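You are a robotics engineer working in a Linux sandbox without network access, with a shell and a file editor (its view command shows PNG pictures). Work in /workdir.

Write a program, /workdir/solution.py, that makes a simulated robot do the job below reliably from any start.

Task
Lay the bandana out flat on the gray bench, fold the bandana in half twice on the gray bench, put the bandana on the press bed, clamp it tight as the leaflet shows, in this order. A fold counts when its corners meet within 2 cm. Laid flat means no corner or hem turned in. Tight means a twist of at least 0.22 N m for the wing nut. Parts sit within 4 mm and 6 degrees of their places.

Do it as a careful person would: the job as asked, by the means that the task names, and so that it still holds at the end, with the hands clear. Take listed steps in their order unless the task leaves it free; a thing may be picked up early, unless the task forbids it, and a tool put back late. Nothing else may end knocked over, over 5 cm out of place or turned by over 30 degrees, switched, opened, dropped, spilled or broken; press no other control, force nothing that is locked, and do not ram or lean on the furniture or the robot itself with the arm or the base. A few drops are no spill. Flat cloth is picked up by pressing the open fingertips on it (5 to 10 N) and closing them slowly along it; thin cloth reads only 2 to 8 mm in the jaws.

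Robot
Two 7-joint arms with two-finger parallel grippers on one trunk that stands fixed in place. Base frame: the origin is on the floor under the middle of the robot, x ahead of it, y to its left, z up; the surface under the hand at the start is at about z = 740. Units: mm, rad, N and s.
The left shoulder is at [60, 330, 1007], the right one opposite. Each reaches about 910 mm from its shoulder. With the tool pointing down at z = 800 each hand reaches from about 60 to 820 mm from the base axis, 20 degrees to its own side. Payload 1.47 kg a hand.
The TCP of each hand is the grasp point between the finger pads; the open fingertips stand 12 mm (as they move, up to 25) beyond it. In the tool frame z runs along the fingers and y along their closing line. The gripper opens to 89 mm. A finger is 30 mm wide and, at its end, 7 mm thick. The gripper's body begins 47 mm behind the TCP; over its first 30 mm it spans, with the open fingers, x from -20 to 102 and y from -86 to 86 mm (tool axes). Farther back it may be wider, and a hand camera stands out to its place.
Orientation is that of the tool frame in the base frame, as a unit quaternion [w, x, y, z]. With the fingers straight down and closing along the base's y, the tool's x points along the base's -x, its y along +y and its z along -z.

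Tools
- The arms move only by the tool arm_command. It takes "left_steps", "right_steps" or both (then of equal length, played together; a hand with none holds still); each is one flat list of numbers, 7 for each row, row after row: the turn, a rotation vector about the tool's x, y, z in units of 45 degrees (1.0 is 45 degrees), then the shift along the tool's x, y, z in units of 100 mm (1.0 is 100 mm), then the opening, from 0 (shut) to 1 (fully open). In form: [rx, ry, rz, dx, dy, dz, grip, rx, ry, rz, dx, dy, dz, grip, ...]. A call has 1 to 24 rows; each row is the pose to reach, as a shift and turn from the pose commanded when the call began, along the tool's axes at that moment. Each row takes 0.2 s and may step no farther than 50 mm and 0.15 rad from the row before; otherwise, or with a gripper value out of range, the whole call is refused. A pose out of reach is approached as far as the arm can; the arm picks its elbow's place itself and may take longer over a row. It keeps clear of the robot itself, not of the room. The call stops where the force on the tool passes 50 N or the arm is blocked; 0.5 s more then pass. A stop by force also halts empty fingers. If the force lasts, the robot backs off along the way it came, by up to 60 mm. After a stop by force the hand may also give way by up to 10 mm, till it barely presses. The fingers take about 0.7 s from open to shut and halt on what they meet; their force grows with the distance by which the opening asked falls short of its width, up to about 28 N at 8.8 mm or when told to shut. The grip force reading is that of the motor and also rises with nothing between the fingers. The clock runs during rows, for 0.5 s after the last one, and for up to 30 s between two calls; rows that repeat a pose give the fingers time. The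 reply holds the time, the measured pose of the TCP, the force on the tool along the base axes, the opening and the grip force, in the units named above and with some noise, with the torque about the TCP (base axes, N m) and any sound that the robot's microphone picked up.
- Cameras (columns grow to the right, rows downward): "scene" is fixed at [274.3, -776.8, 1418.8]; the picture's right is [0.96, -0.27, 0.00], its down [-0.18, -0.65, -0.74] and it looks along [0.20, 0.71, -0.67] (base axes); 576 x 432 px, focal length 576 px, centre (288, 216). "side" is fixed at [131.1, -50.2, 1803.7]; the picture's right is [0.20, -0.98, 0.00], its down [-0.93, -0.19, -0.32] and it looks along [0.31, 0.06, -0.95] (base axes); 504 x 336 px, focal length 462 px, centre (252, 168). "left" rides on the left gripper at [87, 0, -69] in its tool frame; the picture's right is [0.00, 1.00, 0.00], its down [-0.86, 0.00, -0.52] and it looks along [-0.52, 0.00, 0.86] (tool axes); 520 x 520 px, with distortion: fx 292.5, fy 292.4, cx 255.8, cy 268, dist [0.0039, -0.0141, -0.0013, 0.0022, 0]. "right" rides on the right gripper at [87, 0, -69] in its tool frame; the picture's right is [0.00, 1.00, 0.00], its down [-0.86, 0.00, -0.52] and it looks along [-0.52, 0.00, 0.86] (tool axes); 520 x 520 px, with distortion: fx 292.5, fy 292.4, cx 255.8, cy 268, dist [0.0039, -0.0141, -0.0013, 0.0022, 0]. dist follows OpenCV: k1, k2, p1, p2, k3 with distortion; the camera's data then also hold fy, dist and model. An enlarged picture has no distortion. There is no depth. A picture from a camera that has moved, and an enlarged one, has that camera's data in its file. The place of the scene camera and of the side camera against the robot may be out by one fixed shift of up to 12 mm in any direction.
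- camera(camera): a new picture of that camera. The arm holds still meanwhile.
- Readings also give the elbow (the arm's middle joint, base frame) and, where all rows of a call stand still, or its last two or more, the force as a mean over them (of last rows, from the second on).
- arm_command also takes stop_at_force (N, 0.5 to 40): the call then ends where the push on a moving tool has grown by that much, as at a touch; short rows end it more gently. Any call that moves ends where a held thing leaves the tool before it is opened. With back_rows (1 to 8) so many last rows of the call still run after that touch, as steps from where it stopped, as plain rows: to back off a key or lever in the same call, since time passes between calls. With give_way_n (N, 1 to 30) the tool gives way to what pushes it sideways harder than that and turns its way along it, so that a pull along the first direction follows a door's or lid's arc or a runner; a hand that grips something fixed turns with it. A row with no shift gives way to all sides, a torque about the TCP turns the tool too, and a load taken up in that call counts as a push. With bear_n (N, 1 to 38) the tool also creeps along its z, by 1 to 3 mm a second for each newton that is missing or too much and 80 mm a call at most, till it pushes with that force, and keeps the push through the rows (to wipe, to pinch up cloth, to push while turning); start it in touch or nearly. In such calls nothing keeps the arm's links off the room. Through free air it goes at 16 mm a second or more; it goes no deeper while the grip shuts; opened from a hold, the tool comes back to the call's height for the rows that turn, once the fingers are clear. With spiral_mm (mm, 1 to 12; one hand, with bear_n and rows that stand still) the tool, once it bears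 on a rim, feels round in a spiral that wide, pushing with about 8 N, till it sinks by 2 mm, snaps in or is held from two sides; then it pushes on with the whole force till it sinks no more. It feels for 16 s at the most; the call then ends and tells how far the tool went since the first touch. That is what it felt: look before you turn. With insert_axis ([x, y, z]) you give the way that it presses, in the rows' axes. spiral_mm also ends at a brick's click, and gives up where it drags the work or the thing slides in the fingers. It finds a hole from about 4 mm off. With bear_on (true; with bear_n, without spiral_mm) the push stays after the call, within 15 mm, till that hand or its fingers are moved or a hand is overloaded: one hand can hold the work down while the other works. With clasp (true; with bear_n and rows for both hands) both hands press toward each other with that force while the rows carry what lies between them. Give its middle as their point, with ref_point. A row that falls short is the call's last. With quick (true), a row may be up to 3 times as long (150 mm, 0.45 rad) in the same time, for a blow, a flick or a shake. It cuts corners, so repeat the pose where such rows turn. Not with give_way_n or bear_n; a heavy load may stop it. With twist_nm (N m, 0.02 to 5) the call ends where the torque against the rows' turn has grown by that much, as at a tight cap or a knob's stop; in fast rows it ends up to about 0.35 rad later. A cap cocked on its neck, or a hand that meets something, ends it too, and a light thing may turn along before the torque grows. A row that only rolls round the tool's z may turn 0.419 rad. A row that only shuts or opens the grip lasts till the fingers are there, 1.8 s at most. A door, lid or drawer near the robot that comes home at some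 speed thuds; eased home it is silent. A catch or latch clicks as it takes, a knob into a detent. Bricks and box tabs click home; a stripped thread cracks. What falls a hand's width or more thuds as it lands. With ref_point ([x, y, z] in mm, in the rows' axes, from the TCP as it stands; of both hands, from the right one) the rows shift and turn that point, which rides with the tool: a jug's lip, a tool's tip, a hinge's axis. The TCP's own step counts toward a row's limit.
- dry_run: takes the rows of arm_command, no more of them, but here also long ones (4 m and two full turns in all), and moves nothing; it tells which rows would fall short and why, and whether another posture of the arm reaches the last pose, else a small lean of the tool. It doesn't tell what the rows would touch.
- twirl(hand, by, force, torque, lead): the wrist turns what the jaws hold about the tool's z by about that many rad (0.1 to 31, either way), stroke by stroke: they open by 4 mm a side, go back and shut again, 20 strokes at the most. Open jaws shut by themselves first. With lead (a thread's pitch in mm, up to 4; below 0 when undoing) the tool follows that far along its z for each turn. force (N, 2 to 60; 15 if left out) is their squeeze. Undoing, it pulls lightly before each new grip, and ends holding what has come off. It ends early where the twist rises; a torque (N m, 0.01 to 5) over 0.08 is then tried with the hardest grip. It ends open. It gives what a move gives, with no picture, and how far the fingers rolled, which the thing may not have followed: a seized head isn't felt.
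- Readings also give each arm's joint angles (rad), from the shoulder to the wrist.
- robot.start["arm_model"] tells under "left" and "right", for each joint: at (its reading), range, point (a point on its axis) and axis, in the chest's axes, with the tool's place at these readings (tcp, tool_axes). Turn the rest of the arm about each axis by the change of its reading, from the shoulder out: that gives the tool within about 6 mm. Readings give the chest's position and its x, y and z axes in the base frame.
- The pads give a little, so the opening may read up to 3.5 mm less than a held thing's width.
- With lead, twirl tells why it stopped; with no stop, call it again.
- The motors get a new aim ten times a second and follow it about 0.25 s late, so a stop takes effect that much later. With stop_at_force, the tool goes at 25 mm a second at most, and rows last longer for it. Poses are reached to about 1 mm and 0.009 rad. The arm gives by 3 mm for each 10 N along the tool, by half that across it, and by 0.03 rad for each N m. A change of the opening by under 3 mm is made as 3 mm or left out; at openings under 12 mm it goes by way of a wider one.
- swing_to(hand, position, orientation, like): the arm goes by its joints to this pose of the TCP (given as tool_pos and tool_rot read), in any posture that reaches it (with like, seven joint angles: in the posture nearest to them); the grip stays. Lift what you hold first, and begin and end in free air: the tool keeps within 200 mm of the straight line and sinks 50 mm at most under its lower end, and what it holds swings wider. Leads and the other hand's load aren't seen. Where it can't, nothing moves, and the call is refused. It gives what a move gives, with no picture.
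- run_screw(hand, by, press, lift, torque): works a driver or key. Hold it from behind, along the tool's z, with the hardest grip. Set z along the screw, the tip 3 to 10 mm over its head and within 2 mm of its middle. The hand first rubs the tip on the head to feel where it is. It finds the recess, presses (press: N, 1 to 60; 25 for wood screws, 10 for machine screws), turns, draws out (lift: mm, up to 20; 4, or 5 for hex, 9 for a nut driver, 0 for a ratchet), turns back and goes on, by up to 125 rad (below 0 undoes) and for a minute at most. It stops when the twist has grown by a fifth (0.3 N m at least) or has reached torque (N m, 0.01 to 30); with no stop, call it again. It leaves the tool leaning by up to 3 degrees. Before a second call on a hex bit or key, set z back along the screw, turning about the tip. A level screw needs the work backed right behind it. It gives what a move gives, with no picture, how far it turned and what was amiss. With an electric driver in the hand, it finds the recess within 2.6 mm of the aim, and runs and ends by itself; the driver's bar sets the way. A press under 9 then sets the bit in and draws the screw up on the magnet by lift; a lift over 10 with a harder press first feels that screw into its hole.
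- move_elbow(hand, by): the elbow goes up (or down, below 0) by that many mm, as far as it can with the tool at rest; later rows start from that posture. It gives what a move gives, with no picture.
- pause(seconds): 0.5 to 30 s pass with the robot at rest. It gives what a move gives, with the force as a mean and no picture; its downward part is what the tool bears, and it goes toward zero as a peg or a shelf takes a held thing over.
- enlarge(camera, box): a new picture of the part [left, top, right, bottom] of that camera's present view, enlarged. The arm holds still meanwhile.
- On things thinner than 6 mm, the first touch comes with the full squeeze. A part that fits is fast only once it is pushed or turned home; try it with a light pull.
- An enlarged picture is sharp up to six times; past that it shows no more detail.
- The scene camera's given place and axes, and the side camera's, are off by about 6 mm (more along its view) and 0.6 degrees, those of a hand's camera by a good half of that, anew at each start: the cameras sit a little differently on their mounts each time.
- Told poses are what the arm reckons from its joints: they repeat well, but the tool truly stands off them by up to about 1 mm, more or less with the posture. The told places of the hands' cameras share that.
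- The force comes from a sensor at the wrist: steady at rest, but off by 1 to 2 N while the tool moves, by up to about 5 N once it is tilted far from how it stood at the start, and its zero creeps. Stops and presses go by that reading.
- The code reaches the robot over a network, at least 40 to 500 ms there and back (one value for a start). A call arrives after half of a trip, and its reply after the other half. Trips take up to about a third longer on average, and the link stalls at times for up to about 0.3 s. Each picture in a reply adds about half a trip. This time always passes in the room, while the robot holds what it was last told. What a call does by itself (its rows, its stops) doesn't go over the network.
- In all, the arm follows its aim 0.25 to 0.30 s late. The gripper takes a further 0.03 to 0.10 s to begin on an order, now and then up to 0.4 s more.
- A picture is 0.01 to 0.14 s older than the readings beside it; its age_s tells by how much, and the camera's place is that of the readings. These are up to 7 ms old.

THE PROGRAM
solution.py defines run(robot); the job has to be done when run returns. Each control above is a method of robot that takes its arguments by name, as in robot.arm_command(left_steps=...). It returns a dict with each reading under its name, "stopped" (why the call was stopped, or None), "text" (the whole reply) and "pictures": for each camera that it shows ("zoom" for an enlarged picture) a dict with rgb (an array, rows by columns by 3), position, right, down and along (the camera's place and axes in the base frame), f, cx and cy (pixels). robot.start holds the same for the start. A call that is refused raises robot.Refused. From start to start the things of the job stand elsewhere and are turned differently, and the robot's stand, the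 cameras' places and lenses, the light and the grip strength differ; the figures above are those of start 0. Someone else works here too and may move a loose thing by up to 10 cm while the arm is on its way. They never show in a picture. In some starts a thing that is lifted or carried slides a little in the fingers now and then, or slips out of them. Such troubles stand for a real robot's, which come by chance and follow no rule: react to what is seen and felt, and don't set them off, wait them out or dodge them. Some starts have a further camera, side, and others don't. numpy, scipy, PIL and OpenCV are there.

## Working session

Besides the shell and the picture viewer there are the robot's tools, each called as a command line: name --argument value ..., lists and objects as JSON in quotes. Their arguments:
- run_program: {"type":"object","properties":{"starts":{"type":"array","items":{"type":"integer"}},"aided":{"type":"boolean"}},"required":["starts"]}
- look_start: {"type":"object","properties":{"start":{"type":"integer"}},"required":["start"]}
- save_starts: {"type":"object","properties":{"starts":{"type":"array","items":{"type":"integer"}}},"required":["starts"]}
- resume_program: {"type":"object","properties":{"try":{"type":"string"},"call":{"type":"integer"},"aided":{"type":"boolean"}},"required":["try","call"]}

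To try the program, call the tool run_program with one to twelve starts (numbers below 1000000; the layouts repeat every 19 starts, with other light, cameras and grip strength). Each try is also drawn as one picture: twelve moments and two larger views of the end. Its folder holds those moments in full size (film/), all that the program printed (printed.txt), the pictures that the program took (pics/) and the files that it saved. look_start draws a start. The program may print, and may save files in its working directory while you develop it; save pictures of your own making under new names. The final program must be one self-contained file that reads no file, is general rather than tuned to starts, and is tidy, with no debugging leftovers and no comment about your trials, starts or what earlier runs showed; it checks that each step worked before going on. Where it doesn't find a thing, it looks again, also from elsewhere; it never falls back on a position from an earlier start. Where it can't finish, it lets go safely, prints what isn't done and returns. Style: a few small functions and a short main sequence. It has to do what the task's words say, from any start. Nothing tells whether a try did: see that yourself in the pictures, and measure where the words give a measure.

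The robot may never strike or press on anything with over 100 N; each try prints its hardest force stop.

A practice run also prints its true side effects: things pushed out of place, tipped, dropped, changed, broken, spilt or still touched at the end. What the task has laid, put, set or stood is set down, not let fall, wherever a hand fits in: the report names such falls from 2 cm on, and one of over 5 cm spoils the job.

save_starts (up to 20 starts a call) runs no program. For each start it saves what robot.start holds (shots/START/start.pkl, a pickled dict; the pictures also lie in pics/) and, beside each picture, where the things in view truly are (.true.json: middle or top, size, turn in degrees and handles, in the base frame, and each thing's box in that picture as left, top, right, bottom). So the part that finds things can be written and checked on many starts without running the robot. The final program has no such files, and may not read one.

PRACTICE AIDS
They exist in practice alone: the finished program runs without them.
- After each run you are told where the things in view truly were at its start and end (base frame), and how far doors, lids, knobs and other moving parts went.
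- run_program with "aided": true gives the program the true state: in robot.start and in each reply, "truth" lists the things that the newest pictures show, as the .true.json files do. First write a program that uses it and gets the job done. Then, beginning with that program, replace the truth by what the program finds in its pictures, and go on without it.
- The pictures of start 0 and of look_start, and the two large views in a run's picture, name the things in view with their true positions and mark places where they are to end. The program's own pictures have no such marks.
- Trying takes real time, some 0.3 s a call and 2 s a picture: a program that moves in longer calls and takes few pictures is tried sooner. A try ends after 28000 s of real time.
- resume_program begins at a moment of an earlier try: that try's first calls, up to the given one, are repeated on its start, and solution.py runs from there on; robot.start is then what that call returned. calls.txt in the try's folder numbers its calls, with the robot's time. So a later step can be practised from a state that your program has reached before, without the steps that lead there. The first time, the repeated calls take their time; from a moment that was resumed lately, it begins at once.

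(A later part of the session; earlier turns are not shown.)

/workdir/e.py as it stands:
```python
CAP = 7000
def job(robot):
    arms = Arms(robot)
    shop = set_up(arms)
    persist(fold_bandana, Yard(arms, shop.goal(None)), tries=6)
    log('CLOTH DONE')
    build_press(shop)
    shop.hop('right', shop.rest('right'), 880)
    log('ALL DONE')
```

```bash
cd /workdir && wc -l src/*.py e.py && cat src/a_base.py
```

```text
  338 src/a_base.py
  567 src/c_cloth.py
   68 src/d_see.py
  454 src/e_parts.py
   78 src/z_debug.py
    9 e.py
 1514 total
import cv2
import numpy as np
from scipy.spatial.transform import Rotation

BENCH, BED, STUD_TOP = 740.0, 756.0, 825.0
CLOTH, STUDS_APART, PITCH = 330.0, 280.0, 1.25
TIP = 25.0                      # shut fingertips beyond the TCP
WIDE = 89.0
HANDS = ('left', 'right')
SIDE = {'left': 1, 'right': -1}
UP = np.array([0.0, 0.0, 1.0])
LENS = np.array([87.0, 0.0, -69.0 - TIP])


class Trouble(Exception):
    """A step did not work out."""


class Missing(Exception):
    """The job cannot go on."""


def persist(step, *args, tries=3):
    """Runs a step, and again after a trouble."""
    for _ in range(tries):
        try:
            return step(*args)
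        except Trouble as trouble:
            log('TROUBLE', trouble)
            reason = trouble
    raise Missing(reason)


# ---------------------------------------------------------------- geometry

def norm(v):
    return float(np.linalg.norm(v))


def unit(v):
    return np.asarray(v, float) / max(norm(v), 1e-9)


def heading(v):
    return float(np.degrees(np.arctan2(v[1], v[0])))


def way(deg):
    return np.array([np.cos(np.radians(deg)), np.sin(np.radians(deg))])


def nearest(angle, ref, period=180):
    return ref + (angle - ref + period / 2) % period - period / 2


def pose(xy, z, yaw, grip, tilt=0.0, roll=0.0):
    """Place of the shut fingertips. Yaw 0 has the camera toward the robot, tilt below 0 raises it."""
    return np.array([xy[0], xy[1], z, yaw, tilt, roll, grip], float)


def axes(p):
    return Rotation.from_euler('ZYX', [p[3], -p[4], p[5]], degrees=True).as_matrix() @ np.diag([-1.0, 1.0, -1.0])


def but(p, dz=0.0, **values):
    p = np.array(p, float)
    for name, value in values.items():
        p[{'xy': slice(0, 2), 'xyz': slice(0, 3), 'z': 2, 'yaw': 3, 'tilt': 4, 'roll': 5, 'grip': 6}[name]] = value
    p[2] += dz
    return p


def view_pose(xy, height, yaw, grip=WIDE, tilt=-13.0):
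    """The pose whose camera stands that high over a point of the bench."""
    p = pose(xy, BENCH + height, yaw, grip, tilt)
    p[:3] -= axes(p) @ LENS
    return p


def rise(opening):
    """How far open fingertips stand back from shut ones."""
    return float(np.interp(opening, [0, 24, 44, 60, 76, 89], [0, 0.5, 2.5, 5, 9, 13]))


# ---------------------------------------------------------------- the arms

class Chain:
    """Kinematics of one arm."""

    def __init__(self, model, chest):
        self.at, self.range = np.array(model['at']), np.array(model['range'])
        self.points, self.tcp = np.array(model['point']) + chest, np.array(model['tcp']) + chest
        self.axes = np.array([unit(a) for a in model['axis']])
        self.tool = Rotation.from_matrix(np.array(model['tool_axes']).T).as_matrix()
        self.tcp, self.shoulder = self.tcp + TIP * self.tool[:, 2], self.points[0]

    def forward(self, q):
        rot, shift, points, axs = np.eye(3), np.zeros(3), [], []
        for axis, point, angle in zip(self.axes, self.points, q - self.at):
            points.append(rot @ point + shift)
            axs.append(rot @ axis)
            step = cv2.Rodrigues(axis * angle)[0]
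            shift, rot = shift + rot @ (point - step @ point), rot @ step
        return rot @ self.tcp + shift, rot @ self.tool, np.array(points), np.array(axs)

    def posture(self, p):
        """Joint angles with the elbow up for a pose, or None."""
        goal, weight = axes(p), np.array([1, 1, 0.05, 1, 1, 1, 1])
        q = np.array([np.radians(heading(p[:3] - 250 * goal[:, 2] - self.points[0])) * self.axes[0][2], 0.3, 0, 2, 0, 0.85, 0])
        _, rot, _, axs = self.forward(q)
        q[6] = cv2.Rodrigues(goal @ rot.T)[0].ravel() @ axs[6]
        for _ in range(30):
            pos, rot, points, axs = self.forward(q)
            error = np.r_[(p[:3] - pos) / 300, cv2.Rodrigues(goal @ rot.T)[0].ravel()]
            if norm(error) < 2e-3:
                return q
            jac = np.vstack([np.cross(axs, pos - points).T / 300, axs.T]) * weight
            dq = weight * (jac.T @ np.linalg.solve(jac @ jac.T + 1e-3 * np.eye(6), error))
            q = q + dq * min(1, 0.5 / abs(dq).max())
            q[6] = nearest(q[6], 0, 2 * np.pi)
            q[:6] = np.clip(q[:6], self.range[:6, 0] + 0.05, self.range[:6, 1] - 0.05)
        return None

    def stretch(self, p):
        """Distance from the shoulder to the wrist."""
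        along = axes(p)[:, 2]
        arm = p[:3] - (247 + TIP) * along - self.shoulder
        return norm(arm - 76 * unit(arm - (arm @ along) * along))

    def leaning(self, p):
        """The pose, leant just enough to come within reach."""
        out = heading(p[:3] - self.shoulder) - p[3]
        sign = 1 if self.stretch(p) > 400 else -1
        for lean in range(0, 48, 2):
            leant = p + sign * lean * np.r_[0, 0, 0, 0, way(out), 0]
            if 158 < self.stretch(leant) < 632:
                break
        return leant

    def body(self, p):
        """Balls that cover the arm and the hand, as middles and radii."""
        q = self.posture(p)
        if q is None:
            raise Trouble('a pose is out of reach')
        points, rot = self.forward(q)[2], axes(p)
        links = [(points[3], points[4], 55), (points[4], points[6], 50), (points[6], p[:3] - 110 * rot[:, 2], 55),
                 (p[:3] - 110 * rot[:, 2], p[:3] - 20 * rot[:, 2], 35), (p[:3] - 130 * rot[:, 2], p[:3] + rot @ (LENS + [10, 0, -10]), 30)]
        return np.array([np.r_[a + (b - a) * k, radius] for a, b, radius in links for k in np.linspace(0, 1, 6)])


class Arms:
    """Moves the hands through poses and keeps their readings."""

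    def __init__(self, robot):
        self.robot = robot
        chest = np.array(robot.start['chest position'])
        self.chain = {h: Chain(robot.start['arm_model'][h], chest) for h in HANDS}
        self.at = {h: pose((0, 0), 0, 180 * SIDE[h], WIDE) for h in HANDS}
        self.rot, self.width, self.force, self.torque = {}, {}, {}, {}
        self.lens_shift = {h: np.zeros(3) for h in HANDS}
        self.take(robot.start)

    def take(self, reply):
        """Notes a reply. Rows count from the pose commanded, so a reading close to it corrects it only in part."""
        for h in HANDS:
            w, x, y, z = reply[h + '_tool_rot']
            rot = Rotation.from_quat([x, y, z, w]).as_matrix()
            yaw, pitch, roll = Rotation.from_matrix(rot @ np.diag([-1.0, 1.0, -1.0])).as_euler('ZYX', degrees=True)
            told = but(self.at[h], xyz=reply[h + '_tool_pos'] + TIP * rot[:, 2], yaw=nearest(yaw, self.at[h][3], 360), tilt=-pitch, roll=roll)
            close = abs(told - self.at[h]).max() < 1.6 and not reply.get('stopped')
            self.at[h] = but(told + 0.7 * close * (self.at[h] - told), z=told[2])
            self.rot[h], self.width[h] = axes(self.at[h]), reply[h + '_width']
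            self.force[h], self.torque[h] = np.array(reply[h + '_wrist_force']), np.array(reply[h + '_torque'])
        self.reply = reply
        return reply

    def row(self, h, p):
        turn = Rotation.from_matrix(self.rot[h].T @ axes(p)).as_rotvec() / (np.pi / 4)
        shift = self.rot[h].T @ (p[:3] - TIP * axes(p)[:, 2] - self.at[h][:3]) + [0, 0, TIP]
        return [*map(float, turn), *map(float, shift / 100), float(np.clip(p[6] / WIDE, 0, 1))]

    def divided(self, legs, step, turn):
        """Straight legs, each a dict of poses by hand, cut into rows."""
        now, rows = {h: self.at[h] for leg in legs for h in leg}, []
        for leg in legs:
            goal = {**now, **leg}
            count = int(np.ceil(max(1, *(max(norm((goal[h] - p)[:3]) / step, abs(goal[h] - p)[3:6].sum() / turn) for h, p in now.items()))))
            rows += [{h: but(p + (goal[h] - p) * i / count, grip=goal[h][6]) for h, p in now.items()} for i in range(1, count + 1)]
            now = goal
        return rows

    def play(self, rows, **options):
        """Runs rows; tells whether they all ran."""
        rows = self.divided(rows, *np.array([45.5, 8.0]) * (3 if 'quick' in options else 1))
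        while rows:
            count = next((i for i, row in enumerate(rows[:24]) if any(abs(p[3] - self.at[h][3]) > 165 for h, p in row.items())), 24)
            part, rows = rows[:count], rows[count:]
            steps = {h + '_steps': [v for row in part for v in self.row(h, row[h])] for h in part[0]}
            reply = self.robot.arm_command(**steps, **options)
            for h, p in part[-1].items():
                self.at[h] = p.copy()
            self.take(reply)
            if reply['stopped']:
                return False
            if 'bear_n' not in options and any(norm(self.at[h][:3] - p[:3]) > 25 or abs(self.at[h][3] - p[3]) > 12 for h, p in part[-1].items()):
                raise Trouble('a hand fell short of its goal')
        return True

    def travel(self, *legs, step=38.0, turn=6.5, **options):
        """Moves along straight legs, leaning the hands where they would not reach."""
        return self.play([{h: self.chain[h].leaning(p) for h, p in row.items()} for row in self.divided(legs, step, turn)], **options)

    def go(self, h, *poses, **options):
        return self.travel(*({h: p} for p in poses), **options)

    def touch(self, h, depth, force=3.0, step=2.0):
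        """Goes down till the hand, or what it holds, meets something; tells whether it did."""
        return not self.go(h, but(self.at[h], dz=-depth), step=step, stop_at_force=force)

    def grip(self, h, *openings):
        self.play([{h: but(self.at[h], grip=opening)} for opening in openings])

    def twist(self, h, stages, **options):
        """Runs stages of (degrees clockwise about the hand's own axis, degrees a row, sinking, opening); tells whether they all ran."""
        rows, angle, depth = [], 0.0, 0.0
        for degrees, step, sinking, opening in stages:
            count, depth = int(np.ceil(abs(degrees) / step)) or 1, depth + sinking
            rows += [[0, 0, (angle + degrees * k / count) / 45, 0, 0, depth / 100, opening / WIDE] for k in range(1, count + 1)]
            angle += degrees
        self.at[h] = but(self.at[h], yaw=self.at[h][3] - (min(r[2] for r in rows) + max(r[2] for r in rows)) * 22.5, grip=stages[-1][3])
        return not self.take(self.robot.arm_command(**{h + '_steps': [float(v) for row in rows for v in row]}, **options))['stopped']

    def swing(self, h, p):
        """Goes by the joints to a pose, in the posture with the elbow up."""
        x, y, z, w = map(float, Rotation.from_matrix(axes(p)).as_quat())
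        like = self.chain[h].posture(p)
        if like is None:
            raise Trouble('a pose is out of reach')
        try:
            reply = self.robot.swing_to(hand=h, position=list(map(float, p[:3] - TIP * axes(p)[:, 2])), orientation=[w, x, y, z], like=list(map(float, like)))
        except self.robot.Refused:
            return self.go(h, but(p, grip=self.at[h][6]))
        self.at[h] = but(p, grip=self.at[h][6])
        return not self.take(reply)['stopped']

    def straighten(self):
        """Rows let the elbows wander; this brings them back up where a hand stands high."""
        for h in HANDS:
            if self.at[h][2] > (890 if self.chain[h].stretch(self.at[h]) < 500 else 950) and abs(self.reply[h + '_joint angles'][2]) > 0.6:
                self.swing(h, self.at[h])

    def gap(self, poses):
        """Clearance between the two arms in these poses."""
        a, b = (self.chain[h].body(self.chain[h].leaning(poses.get(h, self.at[h]))) for h in HANDS)
        return (np.linalg.norm(a[:, None, :3] - b[None, :, :3], axis=2) - a[:, None, 3] - b[None, :, 3]).min()

    def yaw_range(self, h, xy):
        middle = heading(np.asarray(xy)[:2] - self.chain[h].points[0][:2]) + 180 * SIDE[h]
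        return middle - 160, middle + 160

    def picture(self, h, box=(0, 0, 520, 520)):
        picture = Picture(self.robot.enlarge(camera=h, box=[int(v) for v in box])['pictures']['zoom'])
        picture.place += self.rot[h] @ self.lens_shift[h]
        return picture

    def close_up(self, h, points, margin=6):
        """An enlarged picture that takes in these points."""
        seen = (np.asarray(points) - self.at[h][:3]) @ self.rot[h] - LENS
        pixels = 292 * np.c_[seen[:, 1], seen @ [-0.856, 0, -0.517]] / (seen @ [-0.517, 0, 0.856])[:, None] + [256, 268]
        half = np.clip(np.ptp(pixels, axis=0).max() / 2 + margin, 44, 260)
        middle = np.clip((pixels.min(0) + pixels.max(0)) / 2, half, 520 - half)
        return self.picture(h, np.r_[middle - half, middle + half])


# ---------------------------------------------------------------- pictures

class Picture:
    """A picture with its camera's place."""

    def __init__(self, data):
        self.rgb, self.place = data['rgb'], np.array(data['position'], float)
        self.rot = np.array([data['right'], data['down'], data['along']], float)
        self.lens = np.array([[data['f'], 0, data['cx'] - 0.5], [0, data['f'], data['cy'] - 0.5], [0, 0, 1]])

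    def pixel(self, points):
        seen = (np.asarray(points) - self.place) @ (self.lens @ self.rot).T
        return seen[..., :2] / seen[..., 2:]

    def ray(self, pixel):
        return unit(np.linalg.solve(self.lens @ self.rot, [pixel[0], pixel[1], 1.0]))

    def on_level(self, pixel, z):
        ray = self.ray(pixel)
        return (self.place + ray * (z - self.place[2]) / ray[2])[:2]


class Plan:
    """A picture redrawn to scale on a level plane; columns run along x, rows along y."""

    def __init__(self, picture, middle, half, z=BENCH, scale=1.0):
        self.picture, self.z, self.scale = picture, z, scale
        self.origin = np.asarray(middle, float)[:2] - half
        size = np.int32(np.ones(2) * half * 2 * scale)
        warp = picture.lens @ picture.rot @ np.c_[np.eye(3)[:, :2] / scale, np.r_[self.origin, z] - picture.place]
        flags = cv2.INTER_CUBIC | cv2.WARP_INVERSE_MAP
        self.rgb = cv2.warpPerspective(picture.rgb, warp, tuple(size), flags=flags).astype(np.float32)
        self.seen = cv2.warpPerspective(np.ones(picture.rgb.shape[:2], np.uint8), warp, tuple(size), flags=cv2.WARP_INVERSE_MAP) > 0
        smooth = cv2.GaussianBlur(self.rgb, (0, 0), 1.0) + 3
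        self.warmth, self.light = np.log(smooth[..., 0] / smooth[..., 2]), smooth.mean(axis=2)
        self.grid = self.xy(np.stack(np.meshgrid(np.arange(size[0]), np.arange(size[1])), axis=-1))

    def xy(self, pixels):
        return np.asarray(pixels, float) / self.scale + self.origin

    def index(self, xy):
        cols, rows = np.int32(np.round((np.asarray(xy)[..., :2] - self.origin) * self.scale)).T
        return np.clip(rows, 0, self.seen.shape[0] - 1), np.clip(cols, 0, self.seen.shape[1] - 1)

    def outlines(self, mask):
        found = cv2.findContours(mask.astype(np.uint8), cv2.RETR_EXTERNAL, cv2.CHAIN_APPROX_NONE)[0]
        return sorted((self.xy(c[:, 0]) for c in found), key=area, reverse=True)

    def fill(self, outline):
        return cv2.fillPoly(np.zeros(self.seen.shape, np.uint8), [np.int32(np.round((outline - self.origin) * self.scale))], 1) > 0


def area(outline):
    return cv2.contourArea(np.float32(outline))


def morph(mask, kind, size):
    return cv2.morphologyEx(mask.astype(np.uint8), kind, cv2.getStructuringElement(cv2.MORPH_ELLIPSE, (size, size))) > 0


def box_of(outline):
    """Middle, length, width and heading of the smallest box round an outline."""
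    middle, (a, b), angle = cv2.minAreaRect(np.float32(outline))
    return np.array(middle), max(a, b), min(a, b), angle if a >= b else angle + 90
```

```bash
cd /workdir && sed -n 1,420p src/c_cloth.py
```

```text
# ---------------------------------------------------------------- seeing the cloth

def find_press(arms):
    """Looks for the blue bed; returns about where its two studs are."""
    for spot in ((480, -235), (440, -50), (400, -450)):
        arms.go('right', view_pose(spot, 490, -180))
        plan = Plan(arms.picture('right'), spot, 420, BED)
        lit = plan.seen & (plan.light > 0.3 * np.percentile(plan.light[plan.seen], 80))
        blue = morph(lit & (plan.warmth < np.median(plan.warmth[lit]) - 0.25), cv2.MORPH_OPEN, 5)
        for outline in plan.outlines(blue) + plan.outlines(morph(blue, cv2.MORPH_CLOSE, 45)):
            middle, length, width, angle = box_of(outline)
            if abs(length - 320) < 25 and abs(width - 230) < 25:
                return [middle + s * STUDS_APART / 2 * way(nearest(angle, 0)) for s in (-1, 1)]
    raise Trouble('the press is not to be seen')


def cloth_mask(plan, region, bench):
    """What is warmer and lighter than the bare bench in a region, or glares."""
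    bare = region & plan.seen & (plan.rgb[..., 0] < 240) & (abs(plan.warmth - bench) < 0.05)
    lighter = np.log(plan.light / np.median(plan.light[bare]))
    warm = (plan.warmth - np.median(plan.warmth[bare]) + 0.17 * np.maximum(lighter, -0.2) > 0.062) & (lighter > -0.6)
    return morph(plan.seen & (warm | (plan.rgb[..., 0] > 248)), cv2.MORPH_OPEN, 3)


def patch_of(plan, mask, region):
    """The outline of the large patch that has most of itself in a region."""
    large = [o for o in plan.outlines(mask) if area(o) > 4000 and (plan.fill(o) & region).any()]
    if not large:
        raise Trouble('the bandana is not to be seen')
    return max(large, key=lambda o: (plan.fill(o) & region).sum())


class Yard:
    """The free part of the bench beside the press, where the cloth is worked."""

    def __init__(self, arms, press):
        self.arms, self.press = arms, press
        self.middle = np.array([np.clip(press[0] - 15, 430, 510), press[1] + 310])
        self.taken, self.held = None, [press]

    def rest(self, h):
        return pose(self.middle + [-40, 310 * SIDE[h]], 960, 270 * SIDE[h], WIDE)

    def has_room(self, h, p):
        """Whether the hand reaches a pose upright and keeps off the press's studs."""
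        studs = (np.array([[x, 0, 0] for x in (-140, 140)]) + np.r_[self.press - p[:2], 0]) @ axes(p)
        return abs(self.arms.chain[h].leaning(p)[4:6]).max() < 7 and not ((abs(studs[:, 0] - 42) < 82) & (abs(studs[:, 1]) < 85)).any()

    def survey(self, plan, others, light):
        """Notes what else is cloth-coloured, and how far the free bench goes toward the robot and away from it."""
        self.taken = morph(morph(others, cv2.MORPH_CLOSE, 15), cv2.MORPH_DILATE, 9)
        strip, x = abs(plan.grid[:, 0, 1] - self.middle[1]) < 170, plan.grid[0, :, 0]
        free = ((plan.light[strip] > 0.5 * light).mean(axis=0) > 0.5) & (self.taken[strip].sum(axis=0) < 10)
        self.edge = max(x[~free & (x < self.middle[0] - 150)], default=x[0])
        self.near = max(self.edge + 10, 240)
        self.far = min([*x[~free & (x > self.middle[0] + 150)] - 4, self.near + 440, 700])
        log('free', self.edge, self.near, self.far, self.press)

    def look(self):
        """The cloth as the left camera sees it from above; failing that, from farther left or right."""
        for aside in (0, -120, 120):
            self.arms.travel({'left': view_pose(self.middle + [0, aside], 520, 180), 'right': self.rest('right')})
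            self.arms.straighten()
            try:
                return self.outline(Plan(self.arms.picture('left'), self.middle, 320))
            except Trouble as trouble:
                reason = trouble
        raise Missing(reason)

    def outline(self, plan):
        inner = (abs(plan.grid - self.middle) < 185).all(axis=2) & plan.seen
        if self.taken is None:
            self.bench = np.percentile(plan.warmth[inner & (plan.rgb[..., 0] < 240)], 20)
            mask = cloth_mask(plan, inner, self.bench)
            self.survey(plan, mask & ~plan.fill(patch_of(plan, mask, inner)), np.median(plan.light[inner]))
        free = ~self.taken & (plan.grid[..., 0] > self.edge + 5) & (abs(plan.grid - self.middle) < [260, 200]).all(axis=2)
        rough = patch_of(plan, cloth_mask(plan, free, self.bench) & ~self.taken, inner)
        near = morph(plan.fill(rough), cv2.MORPH_DILATE, 13) & ~self.taken
        plan = Plan(self.arms.close_up('left', np.c_[rough, np.full(len(rough), BENCH)], 14), self.middle, 320)
        self.plan = plan  # DEBUG
        return Sheet(patch_of(plan, cloth_mask(plan, free & ~near, self.bench) & near, inner))

    def look_at_bed(self):
        middle = self.press + [-20, 100]
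        self.arms.go('right', view_pose(middle, 450, -180))
        plan = Plan(self.arms.picture('right', (40, 0, 480, 440)), middle, 250, BED + 3)
        x, y = np.moveaxis(plan.grid - self.press, 2, 0)
        bench = plan.seen & (abs(x) < 170) & (y > 150)
        self.plan = plan  # DEBUG
        return Sheet(patch_of(plan, cloth_mask(plan, bench, np.percentile(plan.warmth[bench], 20)) & (x > -212) & (x < 175), y < 340))

    def floor(self, xy):
        return BED if xy[1] < self.press[1] + 120 else BENCH


def even(outline):
    """An outline smoothed, anticlockwise, with a point every millimetre."""
    if cv2.contourArea(np.float32(outline), True) < 0:
        outline = outline[::-1]
    ring = np.mean([np.roll(outline, k, axis=0) for k in range(-2, 3)], axis=0)
    ring = np.vstack([ring, ring[:1]])
    run = np.r_[0, np.cumsum(np.linalg.norm(np.diff(ring, axis=0), axis=1))]
    return np.stack([np.interp(np.arange(0, run[-1]), run, ring[:, k]) for k in (0, 1)], axis=1)


class Corner:
    """A pointed place of an outline, rated by how much it looks like one of the cloth's own corners."""

    def __init__(self, outline, i):
        arms = [outline[(i + s * np.arange(len(outline) // 2)) % len(outline)] for s in (1, -1)]
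        self.edges = [unit(a[18:26].mean(0) - a[4:10].mean(0)) for a in arms]
        bases = [a[4:26].mean(0) for a in arms]
        self.angle = np.degrees(np.arccos(np.clip(self.edges[0] @ self.edges[1], -1, 1)))
        self.inward = unit(self.edges[0] + self.edges[1])
        self.xy, self.index = outline[i], i
        try:
            tip = bases[0] + self.edges[0] * np.linalg.solve(np.c_[self.edges[0], -self.edges[1]], bases[1] - bases[0])[0]
        except np.linalg.LinAlgError:
            tip = self.xy - 50 * self.inward
        self.blunt = norm(tip - self.xy) * np.sin(np.radians(self.angle / 2))
        self.straight = [straight_length(a) for a in arms]
        square = fade(abs(self.angle - 90), 7, 25) * fade(self.blunt, 2, 6) * (1 - 0.7 * fade(min(self.straight), 25, 80))
        self.score = max(square, 0.5 * fade(self.angle, 65, 100))


def fade(value, full, none):
    return float(np.clip((none - value) / (none - full), 0, 1))


def straight_length(points):
    for n in range(15, len(points), 5):
        part = points[4:n] - points[4]
        along = unit(part[-1])
        if abs(part @ [along[1], -along[0]]).max() > 1.5 + 0.025 * n:
            return n - 5
    return len(points)


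class Sheet:
    """An outline taken as a rectangle: where its straight edges would meet, and how far it stays behind them."""

    def __init__(self, outline):
        self.outline = outline = even(outline)
        self.middle, self.length, self.width, self.angle = box_of(outline)
        self.share = area(outline) / CLOTH ** 2
        along, across = way(self.angle) * self.length / 2, way(self.angle + 90) * self.width / 2
        box = self.middle + np.array([along + across, across - along, -along - across, along - across])
        self.corners = np.array([self.meeting(box[k], box[k - 1], box[k - 3]) for k in range(4)])
        self.tips = np.array([outline[np.linalg.norm(outline - c, axis=1).argmin()] for c in self.corners])
        self.short, self.flaws = np.linalg.norm(self.tips - self.corners, axis=1), square_misfit(self.tips)
        edges = list(zip(self.corners, np.roll(self.corners, -1, axis=0)))
        self.sides = np.array([norm(b - a) for a, b in edges])
        self.wave = max(np.linalg.norm(outline - a - (b - a) * k, axis=1).min() for a, b in edges for k in np.linspace(0.15, 0.85, 15))
        log('SHEET box %.0f %.0f area %.3f' % (self.length, self.width, self.share), 'short', self.short.round(), 'sides', self.sides.round(), 'flaws', self.flaws.round(), 'wave %.0f' % self.wave)

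    def meeting(self, tip, *others):
        frame = np.array([unit(other - tip) for other in others])
        local, lines = (self.outline - tip) @ frame.T, []
        for k in (0, 1):
            edge = local[(local[:, k] > 42) & (local[:, k] < 120) & (local[:, 1 - k] < 40)]
            lines.append(np.polyfit(edge[:, k], edge[:, 1 - k], 1) if len(edge) > 40 else np.zeros(2))
        return tip + np.linalg.lstsq([[-lines[0][0], 1], [1, -lines[1][0]]], [lines[0][1], lines[1][1]], rcond=None)[0] @ frame

    def is_flat(self):
        return self.sides.min() > CLOTH - 12 and self.short.max() < 8 and self.flaws.max() < 13 and self.wave < 13

    def is_quarter(self, size, slack):
        return self.length < size / 2 + slack and self.width > size / 2 - slack / 2 and self.short.max() < 6 + slack

    def flaw_at(self, xy):
        return self.flaws[np.linalg.norm(self.tips - xy, axis=1).argmin()] if self.share > 0.85 else 0.0

    def loose(self, held):
        """The two corners farthest from where the hands last held the cloth."""
        return sorted(range(4), key=lambda k: -min(norm(self.tips[k] - xy) for xy in held))[:2]

    def frame(self, direction):
        """The middles of the two edges that run this way, the left one first."""
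        along = way(nearest(self.angle, direction, 90))
        across = np.array([-along[1], along[0]])
        x, y = ((self.outline - self.middle) @ np.c_[along, across]).T
        ends, sides = x[abs(y) < 0.33 * np.ptp(y)], y[abs(x) < 35]
        middle = self.middle + along * (np.median(ends[ends > 0]) + np.median(ends[ends < 0])) / 2
        return middle + across * np.median(sides[sides > 0]), middle + across * np.median(sides[sides < 0])


def square_misfit(tips):
    """How far each of four points is from the corner of a full square that is fitted to the best three."""
    seen, model, fits = tips @ [1, 1j], (CLOTH + 3) / np.sqrt(2) * 1j ** np.arange(4), []
    for keep in ~np.eye(4, dtype=bool):
        a, b = model - model[keep].mean(), seen - seen[keep].mean()
        misfit = abs(a * np.exp(1j * np.angle(np.vdot(a[keep], b[keep]))) - b)
        fits.append((misfit[keep].sum(), misfit))
    return min(fits, key=lambda fit: fit[0])[1]


def corners_of(outline):
    ahead, back = np.roll(outline, -12, axis=0) - outline, outline - np.roll(outline, 12, axis=0)
    bend = np.degrees(np.arctan2(back[:, 0] * ahead[:, 1] - back[:, 1] * ahead[:, 0], (back * ahead).sum(1)))
    peak = np.max([np.roll(bend, k) for k in range(-12, 13)], axis=0)
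    return sorted((Corner(outline, i) for i in np.flatnonzero((bend == peak) & (bend > 42))), key=lambda c: -c.score)


# ---------------------------------------------------------------- handling the cloth

def yaws_along(arms, h, xy, direction):
    """The yaws along a direction that the wrist can take at a place."""
    low, high = arms.yaw_range(h, xy)
    return [y for y in nearest(direction, (low + high) / 2) + np.array([-180, 0, 180]) if low < y < high]


def pinch(arms, goals, centre, floor=BENCH):
    """Presses open fingertips on the cloth and shuts them along it; tells whether all these hands hold it."""
    arms.travel({h: but(p, z=floor + 110) for h, p in goals.items()}, {h: but(p, z=floor + 18) for h, p in goals.items()})
    for attempt in range(4):
        arms.travel({h: but(p, z=floor + 1) for h, p in goals.items()}, stop_at_force=8)
        arms.play([{h: but(arms.at[h], grip=p[6] * k) for h, p in goals.items()} for k in np.linspace(1, 0, 7)], bear_n=6 + attempt)
        log('PINCH', attempt, [(round(p[6]), arms.width[h], arms.at[h][4:6].round().tolist()) for h, p in goals.items()])
        goals = {h: but(p, xy=p[:2] + 6 * unit(centre - p[:2]), grip=min(p[6] + 8, 60)) for h, p in goals.items() if h not in holding(arms, goals)}
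        if not goals:
            return True
        arms.travel({h: but(arms.at[h], dz=15) for h in goals}, *3 * [{h: but(p, z=arms.at[h][2] + 15) for h, p in goals.items()}])
    return False


def holding(arms, hands):
    return [h for h in hands if arms.width[h] > 0.9]


def let_go(arms, hands, grip=30.0):
    opened = {h: but(arms.at[h], grip=grip) for h in hands}
    arms.travel(opened, opened, opened, {h: but(p, z=max(p[2], BENCH + 130)) for h, p in opened.items()})


def shake(arms, poses):
    arms.travel(*({h: but(p, xy=p[:2] + [dx, 0], dz=dz) for h, p in poses.items()} for dx, dz in ((45, 15), (-45, 0), (45, 15), (-45, 0), (0, 0))),
                step=130, turn=15, quick=True)


def trail(yard, h):
    """Hangs the cloth from the hand that holds it and lays it out lengthwise."""
    arms, mirror, yaw = yard.arms, np.array([1, SIDE[h]]), 135 * SIDE[h]
    start, end = yard.middle + mirror * [-140, 140], yard.middle + mirror * [135, -125]
    top = pose(start + mirror * [25, -25], BENCH + 440, yaw, 0)
    arms.go(h, but(arms.at[h], dz=60 if yard.floor(arms.at[h]) == BENCH else 330), top, step=45)
    shake(arms, {h: top})
    arms.go(h, top, but(top, xy=start, dz=-10), pose(start + mirror * [45, -45], BENCH + 365, yaw, 0), pose(end, BENCH + 8, yaw, 0), step=35)
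    let_go(arms, [h])


def drag_out(yard, sheet):
    """Draws a heap out by a point that sticks out of it."""
    arms = yard.arms
    for c in sorted(corners_of(sheet.outline), key=lambda c: -norm(c.xy - sheet.middle) - 20 * c.score):
        xy = c.xy + 24 * c.inward
        grips = [pose(xy, BENCH, y, 44) for y in yaws_along(arms, 'left', xy, heading(c.inward))]
        for grip in sorted(grips, key=lambda p: abs(p[3] - 200)):
            if yard.has_room('left', grip):
                return trail(yard, 'left') if pinch(arms, {'left': grip}, sheet.middle) else let_go(arms, ['left'])
    gather(yard, 'left', sheet)


def gather(yard, h, sheet):
    """Takes the cloth by its middle, wherever it lies, and brings it to the free bench."""
    xy = sheet.outline.mean(0)
    if pinch(yard.arms, {h: pose(xy, BENCH, 90 * SIDE[h], 60)}, xy + [1, 0], yard.floor(xy)):
        return trail(yard, h)
    let_go(yard.arms, [h])


def side_by_side(middle, span, direction, z, yaws):
    return {h: pose(middle + SIDE[h] * span / 2 * way(direction), z, yaws[h], 0) for h in HANDS}


def leads_away(places, centre):
    """Whether cloth held at a left and a right place keeps its face up when it is drawn away from the robot."""
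    return (np.mean(places, axis=0) - centre) @ way(heading(places[0] - places[1]) - 90) > -15


def grips_for(yard, places, ridges, centre, opening=44):
    """Poses for pinching two places at once, with the most room between the arms; None if there is too little."""
    arms, options = yard.arms, []
    for order in ((0, 1), (1, 0)):
        direction = nearest(heading(places[order[0]] - places[order[1]]), 90, 360)
        if not -25 < direction < 205:
            continue
        choices = [[pose(places[k], BENCH, y, opening) for y in yaws_along(arms, h, places[k], ridges[k])
                    if abs(y - direction + 90 - 180 * SIDE[h]) < 160] for h, k in zip(HANDS, order)]
        for left, right in ((a, b) for a in choices[0] for b in choices[1]):
            if yard.has_room('left', left) and yard.has_room('right', right):
                grips = {'left': left, 'right': right}
                outward = (way(right[3]) - way(left[3])) @ unit(left[:2] - right[:2])
                lean = sum(abs(arms.chain[h].leaning(p)[4:6]) @ [3, 20] for h, p in grips.items())
                gap = arms.gap(grips)
                options.append((min(gap, 60) + 10 * outward - lean + 30 * leads_away([left[:2], right[:2]], centre), gap, grips))
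    options = [o for o in options if o[1] > 5]
    return max(options, key=lambda o: o[0])[2] if options else None


def spread(yard, grips, centre, over=False):
    """Pinches two places, pulls the cloth taut between them and lays it down, on its other face if it is to go over."""
    arms = yard.arms
    if not pinch(arms, grips, centre):
        return let_go(arms, HANDS)
    line = grips['left'][:2] - grips['right'][:2]
    middle, span, direction = (grips['left'][:2] + grips['right'][:2]) / 2, norm(line), nearest(heading(line), 90, 360)
    ahead = np.array([1 if leads_away([grips[h][:2] for h in HANDS], centre) != over else -1, 0])
    yaws = {h: SIDE[h] * min([90, 270], key=lambda y: abs(SIDE[h] * y - 90 - grips[h][3] + direction)) for h in HANDS}
    hang, high = yard.middle - 60 * ahead, BENCH + 365
    legs = [side_by_side(middle + (hang - middle) * k, span - 15, direction + (90 - direction) * k, BENCH + 60 + (high - BENCH - 60) * k,
                         {h: grips[h][3] + (yaws[h] - grips[h][3]) * k for h in HANDS}) for k in (0, 0.33, 0.67, 1)]
    log('gaps', [round(arms.gap(l)) for l in legs], yaws, ahead)
    arms.travel(*legs)
    arms.travel(side_by_side(hang, 430, 90, high, yaws), stop_at_force=1.5)
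    span = norm(arms.at['left'][:2] - arms.at['right'][:2]) - 4
    log('span', span)
    shake(arms, side_by_side(hang, span - 8, 90, high, yaws))
    held = holding(arms, HANDS)
    if len(held) < 2:
        arms.travel({h: yard.rest(h) for h in HANDS if h not in held})
        return held and trail(yard, held[0])
    lay_down(yard, span, yaws, ahead[0], over)


def lay_down(yard, span, yaws, sign, over):
    """Draws the hanging cloth out over the bench, away from the robot or toward it, and smooths the pinches out."""
    arms, skew = yard.arms, np.degrees(np.arccos(min(1, 340 / span)))
    first = max(yard.edge - 50, 205) if sign > 0 else yard.far
    length = abs((yard.far if sign > 0 else yard.near) - first) - 32 - span / 2 * np.sin(np.radians(skew)) - 30 * over

    def at(x, z, grip=0.0, lean=0.0):
        poses = side_by_side(np.array([first + sign * x, yard.middle[1]]), span, 90 - skew * np.clip(x / length * 1.3 - 0.3, 0, 1), BENCH + z, yaws)
        return {h: but(p, grip=grip, roll=lean * sign * way(p[3] + 90)[0]) for h, p in poses.items()}
    high = min(330, length + 20) - 50 * over
    arms.travel(at(0, high), at(0, high - 15), at(0, high - 30), at(20, high - 70), at(high - 110, 65), at(length - 27, 22, 0, 28), at(length - 45, 4, 0, 28), at(length - 45, 3), step=28)
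    if over:
        let_go(arms, HANDS)
    else:
        z = np.mean([arms.at[h][2] for h in HANDS]) - BENCH
        arms.play([at(length - 45 + 45 * k, z, 50 * k) for k in np.linspace(0, 1, 7)], bear_n=3)
        arms.travel({h: but(arms.at[h], dz=130) for h in HANDS})
    yard.held = [arms.at[h][:2] for h in HANDS]
    log('LAID', over, sign, round(span))


def stroke(yard, h, place, inward, yaw, openings, slope, force):
    """Rests the inner fingertip on the cloth and moves the outer one, which a slope over 0 puts lower, to it or away from it."""
    def at(opening, z):
        z -= rise(opening) + opening / 2 * np.sin(np.radians(slope))
        return pose(place - inward * max(opening, 8) / 2, z, yaw, opening, 0, slope * np.sign(inward @ way(yaw + 90)))
    arms, floor = yard.arms, yard.floor(place)
    if arms.at[h][2] > BED + 40:
        arms.go(h, at(openings[0], floor + 110), at(openings[0], floor + 22))
    arms.go(h, at(openings[0], floor - 6), step=2.5, stop_at_force=3)
    z = arms.at[h][2] - at(openings[0], 0)[2]
    arms.play([{h: at(opening, z)} for opening in (openings[0], *openings, openings[-1])], bear_n=force)
    log('STROKE', h, 'touch %.1f' % z, arms.at[h], arms.width[h], arms.force[h])


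def plough(yard, sheet, k):
    """Turns out a corner that is curled onto the cloth: one finger holds the cloth behind the flap, the other sweeps it over."""
    arms, depth = yard.arms, np.clip(2 * sheet.short[k] + 22, 55, 75)
    inward = unit(sum(unit(sheet.corners[k - s] - sheet.corners[k]) for s in (1, 3)))
    place = sheet.corners[k] + depth * inward
    for h in sorted(HANDS, key=lambda h: -SIDE[h] * (place[1] - yard.middle[1])):
        for yaw in sorted(yaws_along(arms, h, place, heading(inward) + 90), key=lambda y: abs(y - 180 * SIDE[h])):
            if yard.has_room(h, pose(place - 20 * inward, BENCH, yaw, 0)):
                other = HANDS[h == 'left']
                arms.travel({other: yard.rest(other)})
                stroke(yard, h, place, inward, yaw, np.linspace(0, 84, 12), -0.5, 4)
                return arms.go(h, but(arms.at[h], dz=130))
    log('NO ROOM TO PLOUGH')


def pairs_of(sheet, held):
    """Pairs of corners to lift the cloth by, each with how much the edge between them looks like a hem; the best first."""
    outline, corners, found = sheet.outline, corners_of(sheet.outline), []
    for a, b in ((a, b) for a in corners for b in corners if norm(a.xy - b.xy) > 215):
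        length, along = norm(b.xy - a.xy), unit(b.xy - a.xy)
        edge = outline[np.arange(a.index, a.index + (b.index - a.index) % len(outline)) % len(outline)]
        bulge = np.percentile(abs((edge - a.xy) @ [along[1], -along[0]]), 85)
        hem = fade(bulge, 3, 40) * fade(length, CLOTH + 12, CLOTH + 60) * (1 - 0.6 * fade(length, CLOTH - 80, CLOTH - 15))
        score = hem * (0.6 + a.score + b.score) + 0.2 * fade(abs(length - CLOTH), 30, 150) * (0.5 + a.score + b.score) + 0.1 * abs(along[1])
        score *= 0.25 + fade(max(sheet.flaw_at(c.xy) for c in (a, b)), 8, 24)
        apart = [min(norm(c.xy - xy) for xy in held) for c in (a, b)]
        found.append((score * (0.4 if max(apart) < 55 else 1.5 if min(apart) > 200 and sheet.share > 0.8 else 1), hem, a, b))
    return [pair[1:] for pair in sorted(found, key=lambda f: -f[0])]


def best_grips(yard, sheet, margin=28):
    """Poses for pinching the best pair of corners that is in reach, that far from their hem."""
    for hem, a, b in pairs_of(sheet, yard.held):
        along, places, ridges = unit(b.xy - a.xy), [], []
        for c, s in ((a, 1), (b, -1)):
            square = hem > 0.2 and c.angle > 70
            places.append(c.xy + (17 * s * along + margin * way(heading(along) + 90) if square else 24 * c.inward))
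            ridges.append(heading(along if square or c.angle > 100 else c.inward))
        grips = grips_for(yard, places, ridges, sheet.outline.mean(0))
        if grips:
            return grips


def turn_over(yard, sheet):
    """A corner that stays curled under can be reached only from the other face; the cloth is left with a wide flap."""
    grips = best_grips(yard, sheet, 100)
    show_cloth(yard, sheet.outline, (), grips)
    if grips:
        spread(yard, grips, sheet.outline.mean(0), over=True)
        sheet = yard.look()
        corner_log('over', yard.arms.robot); show_cloth(yard, sheet.outline)
        for k in sheet.loose(yard.held) * (sheet.share > 0.55):
            plough(yard, sheet, k)


def lay_flat(yard):
    """Spreads the cloth by ever better corners till its outline is a full square, and mends a corner that stays turned in."""
    shares, strikes = [], 0
    for _ in range(40):
```

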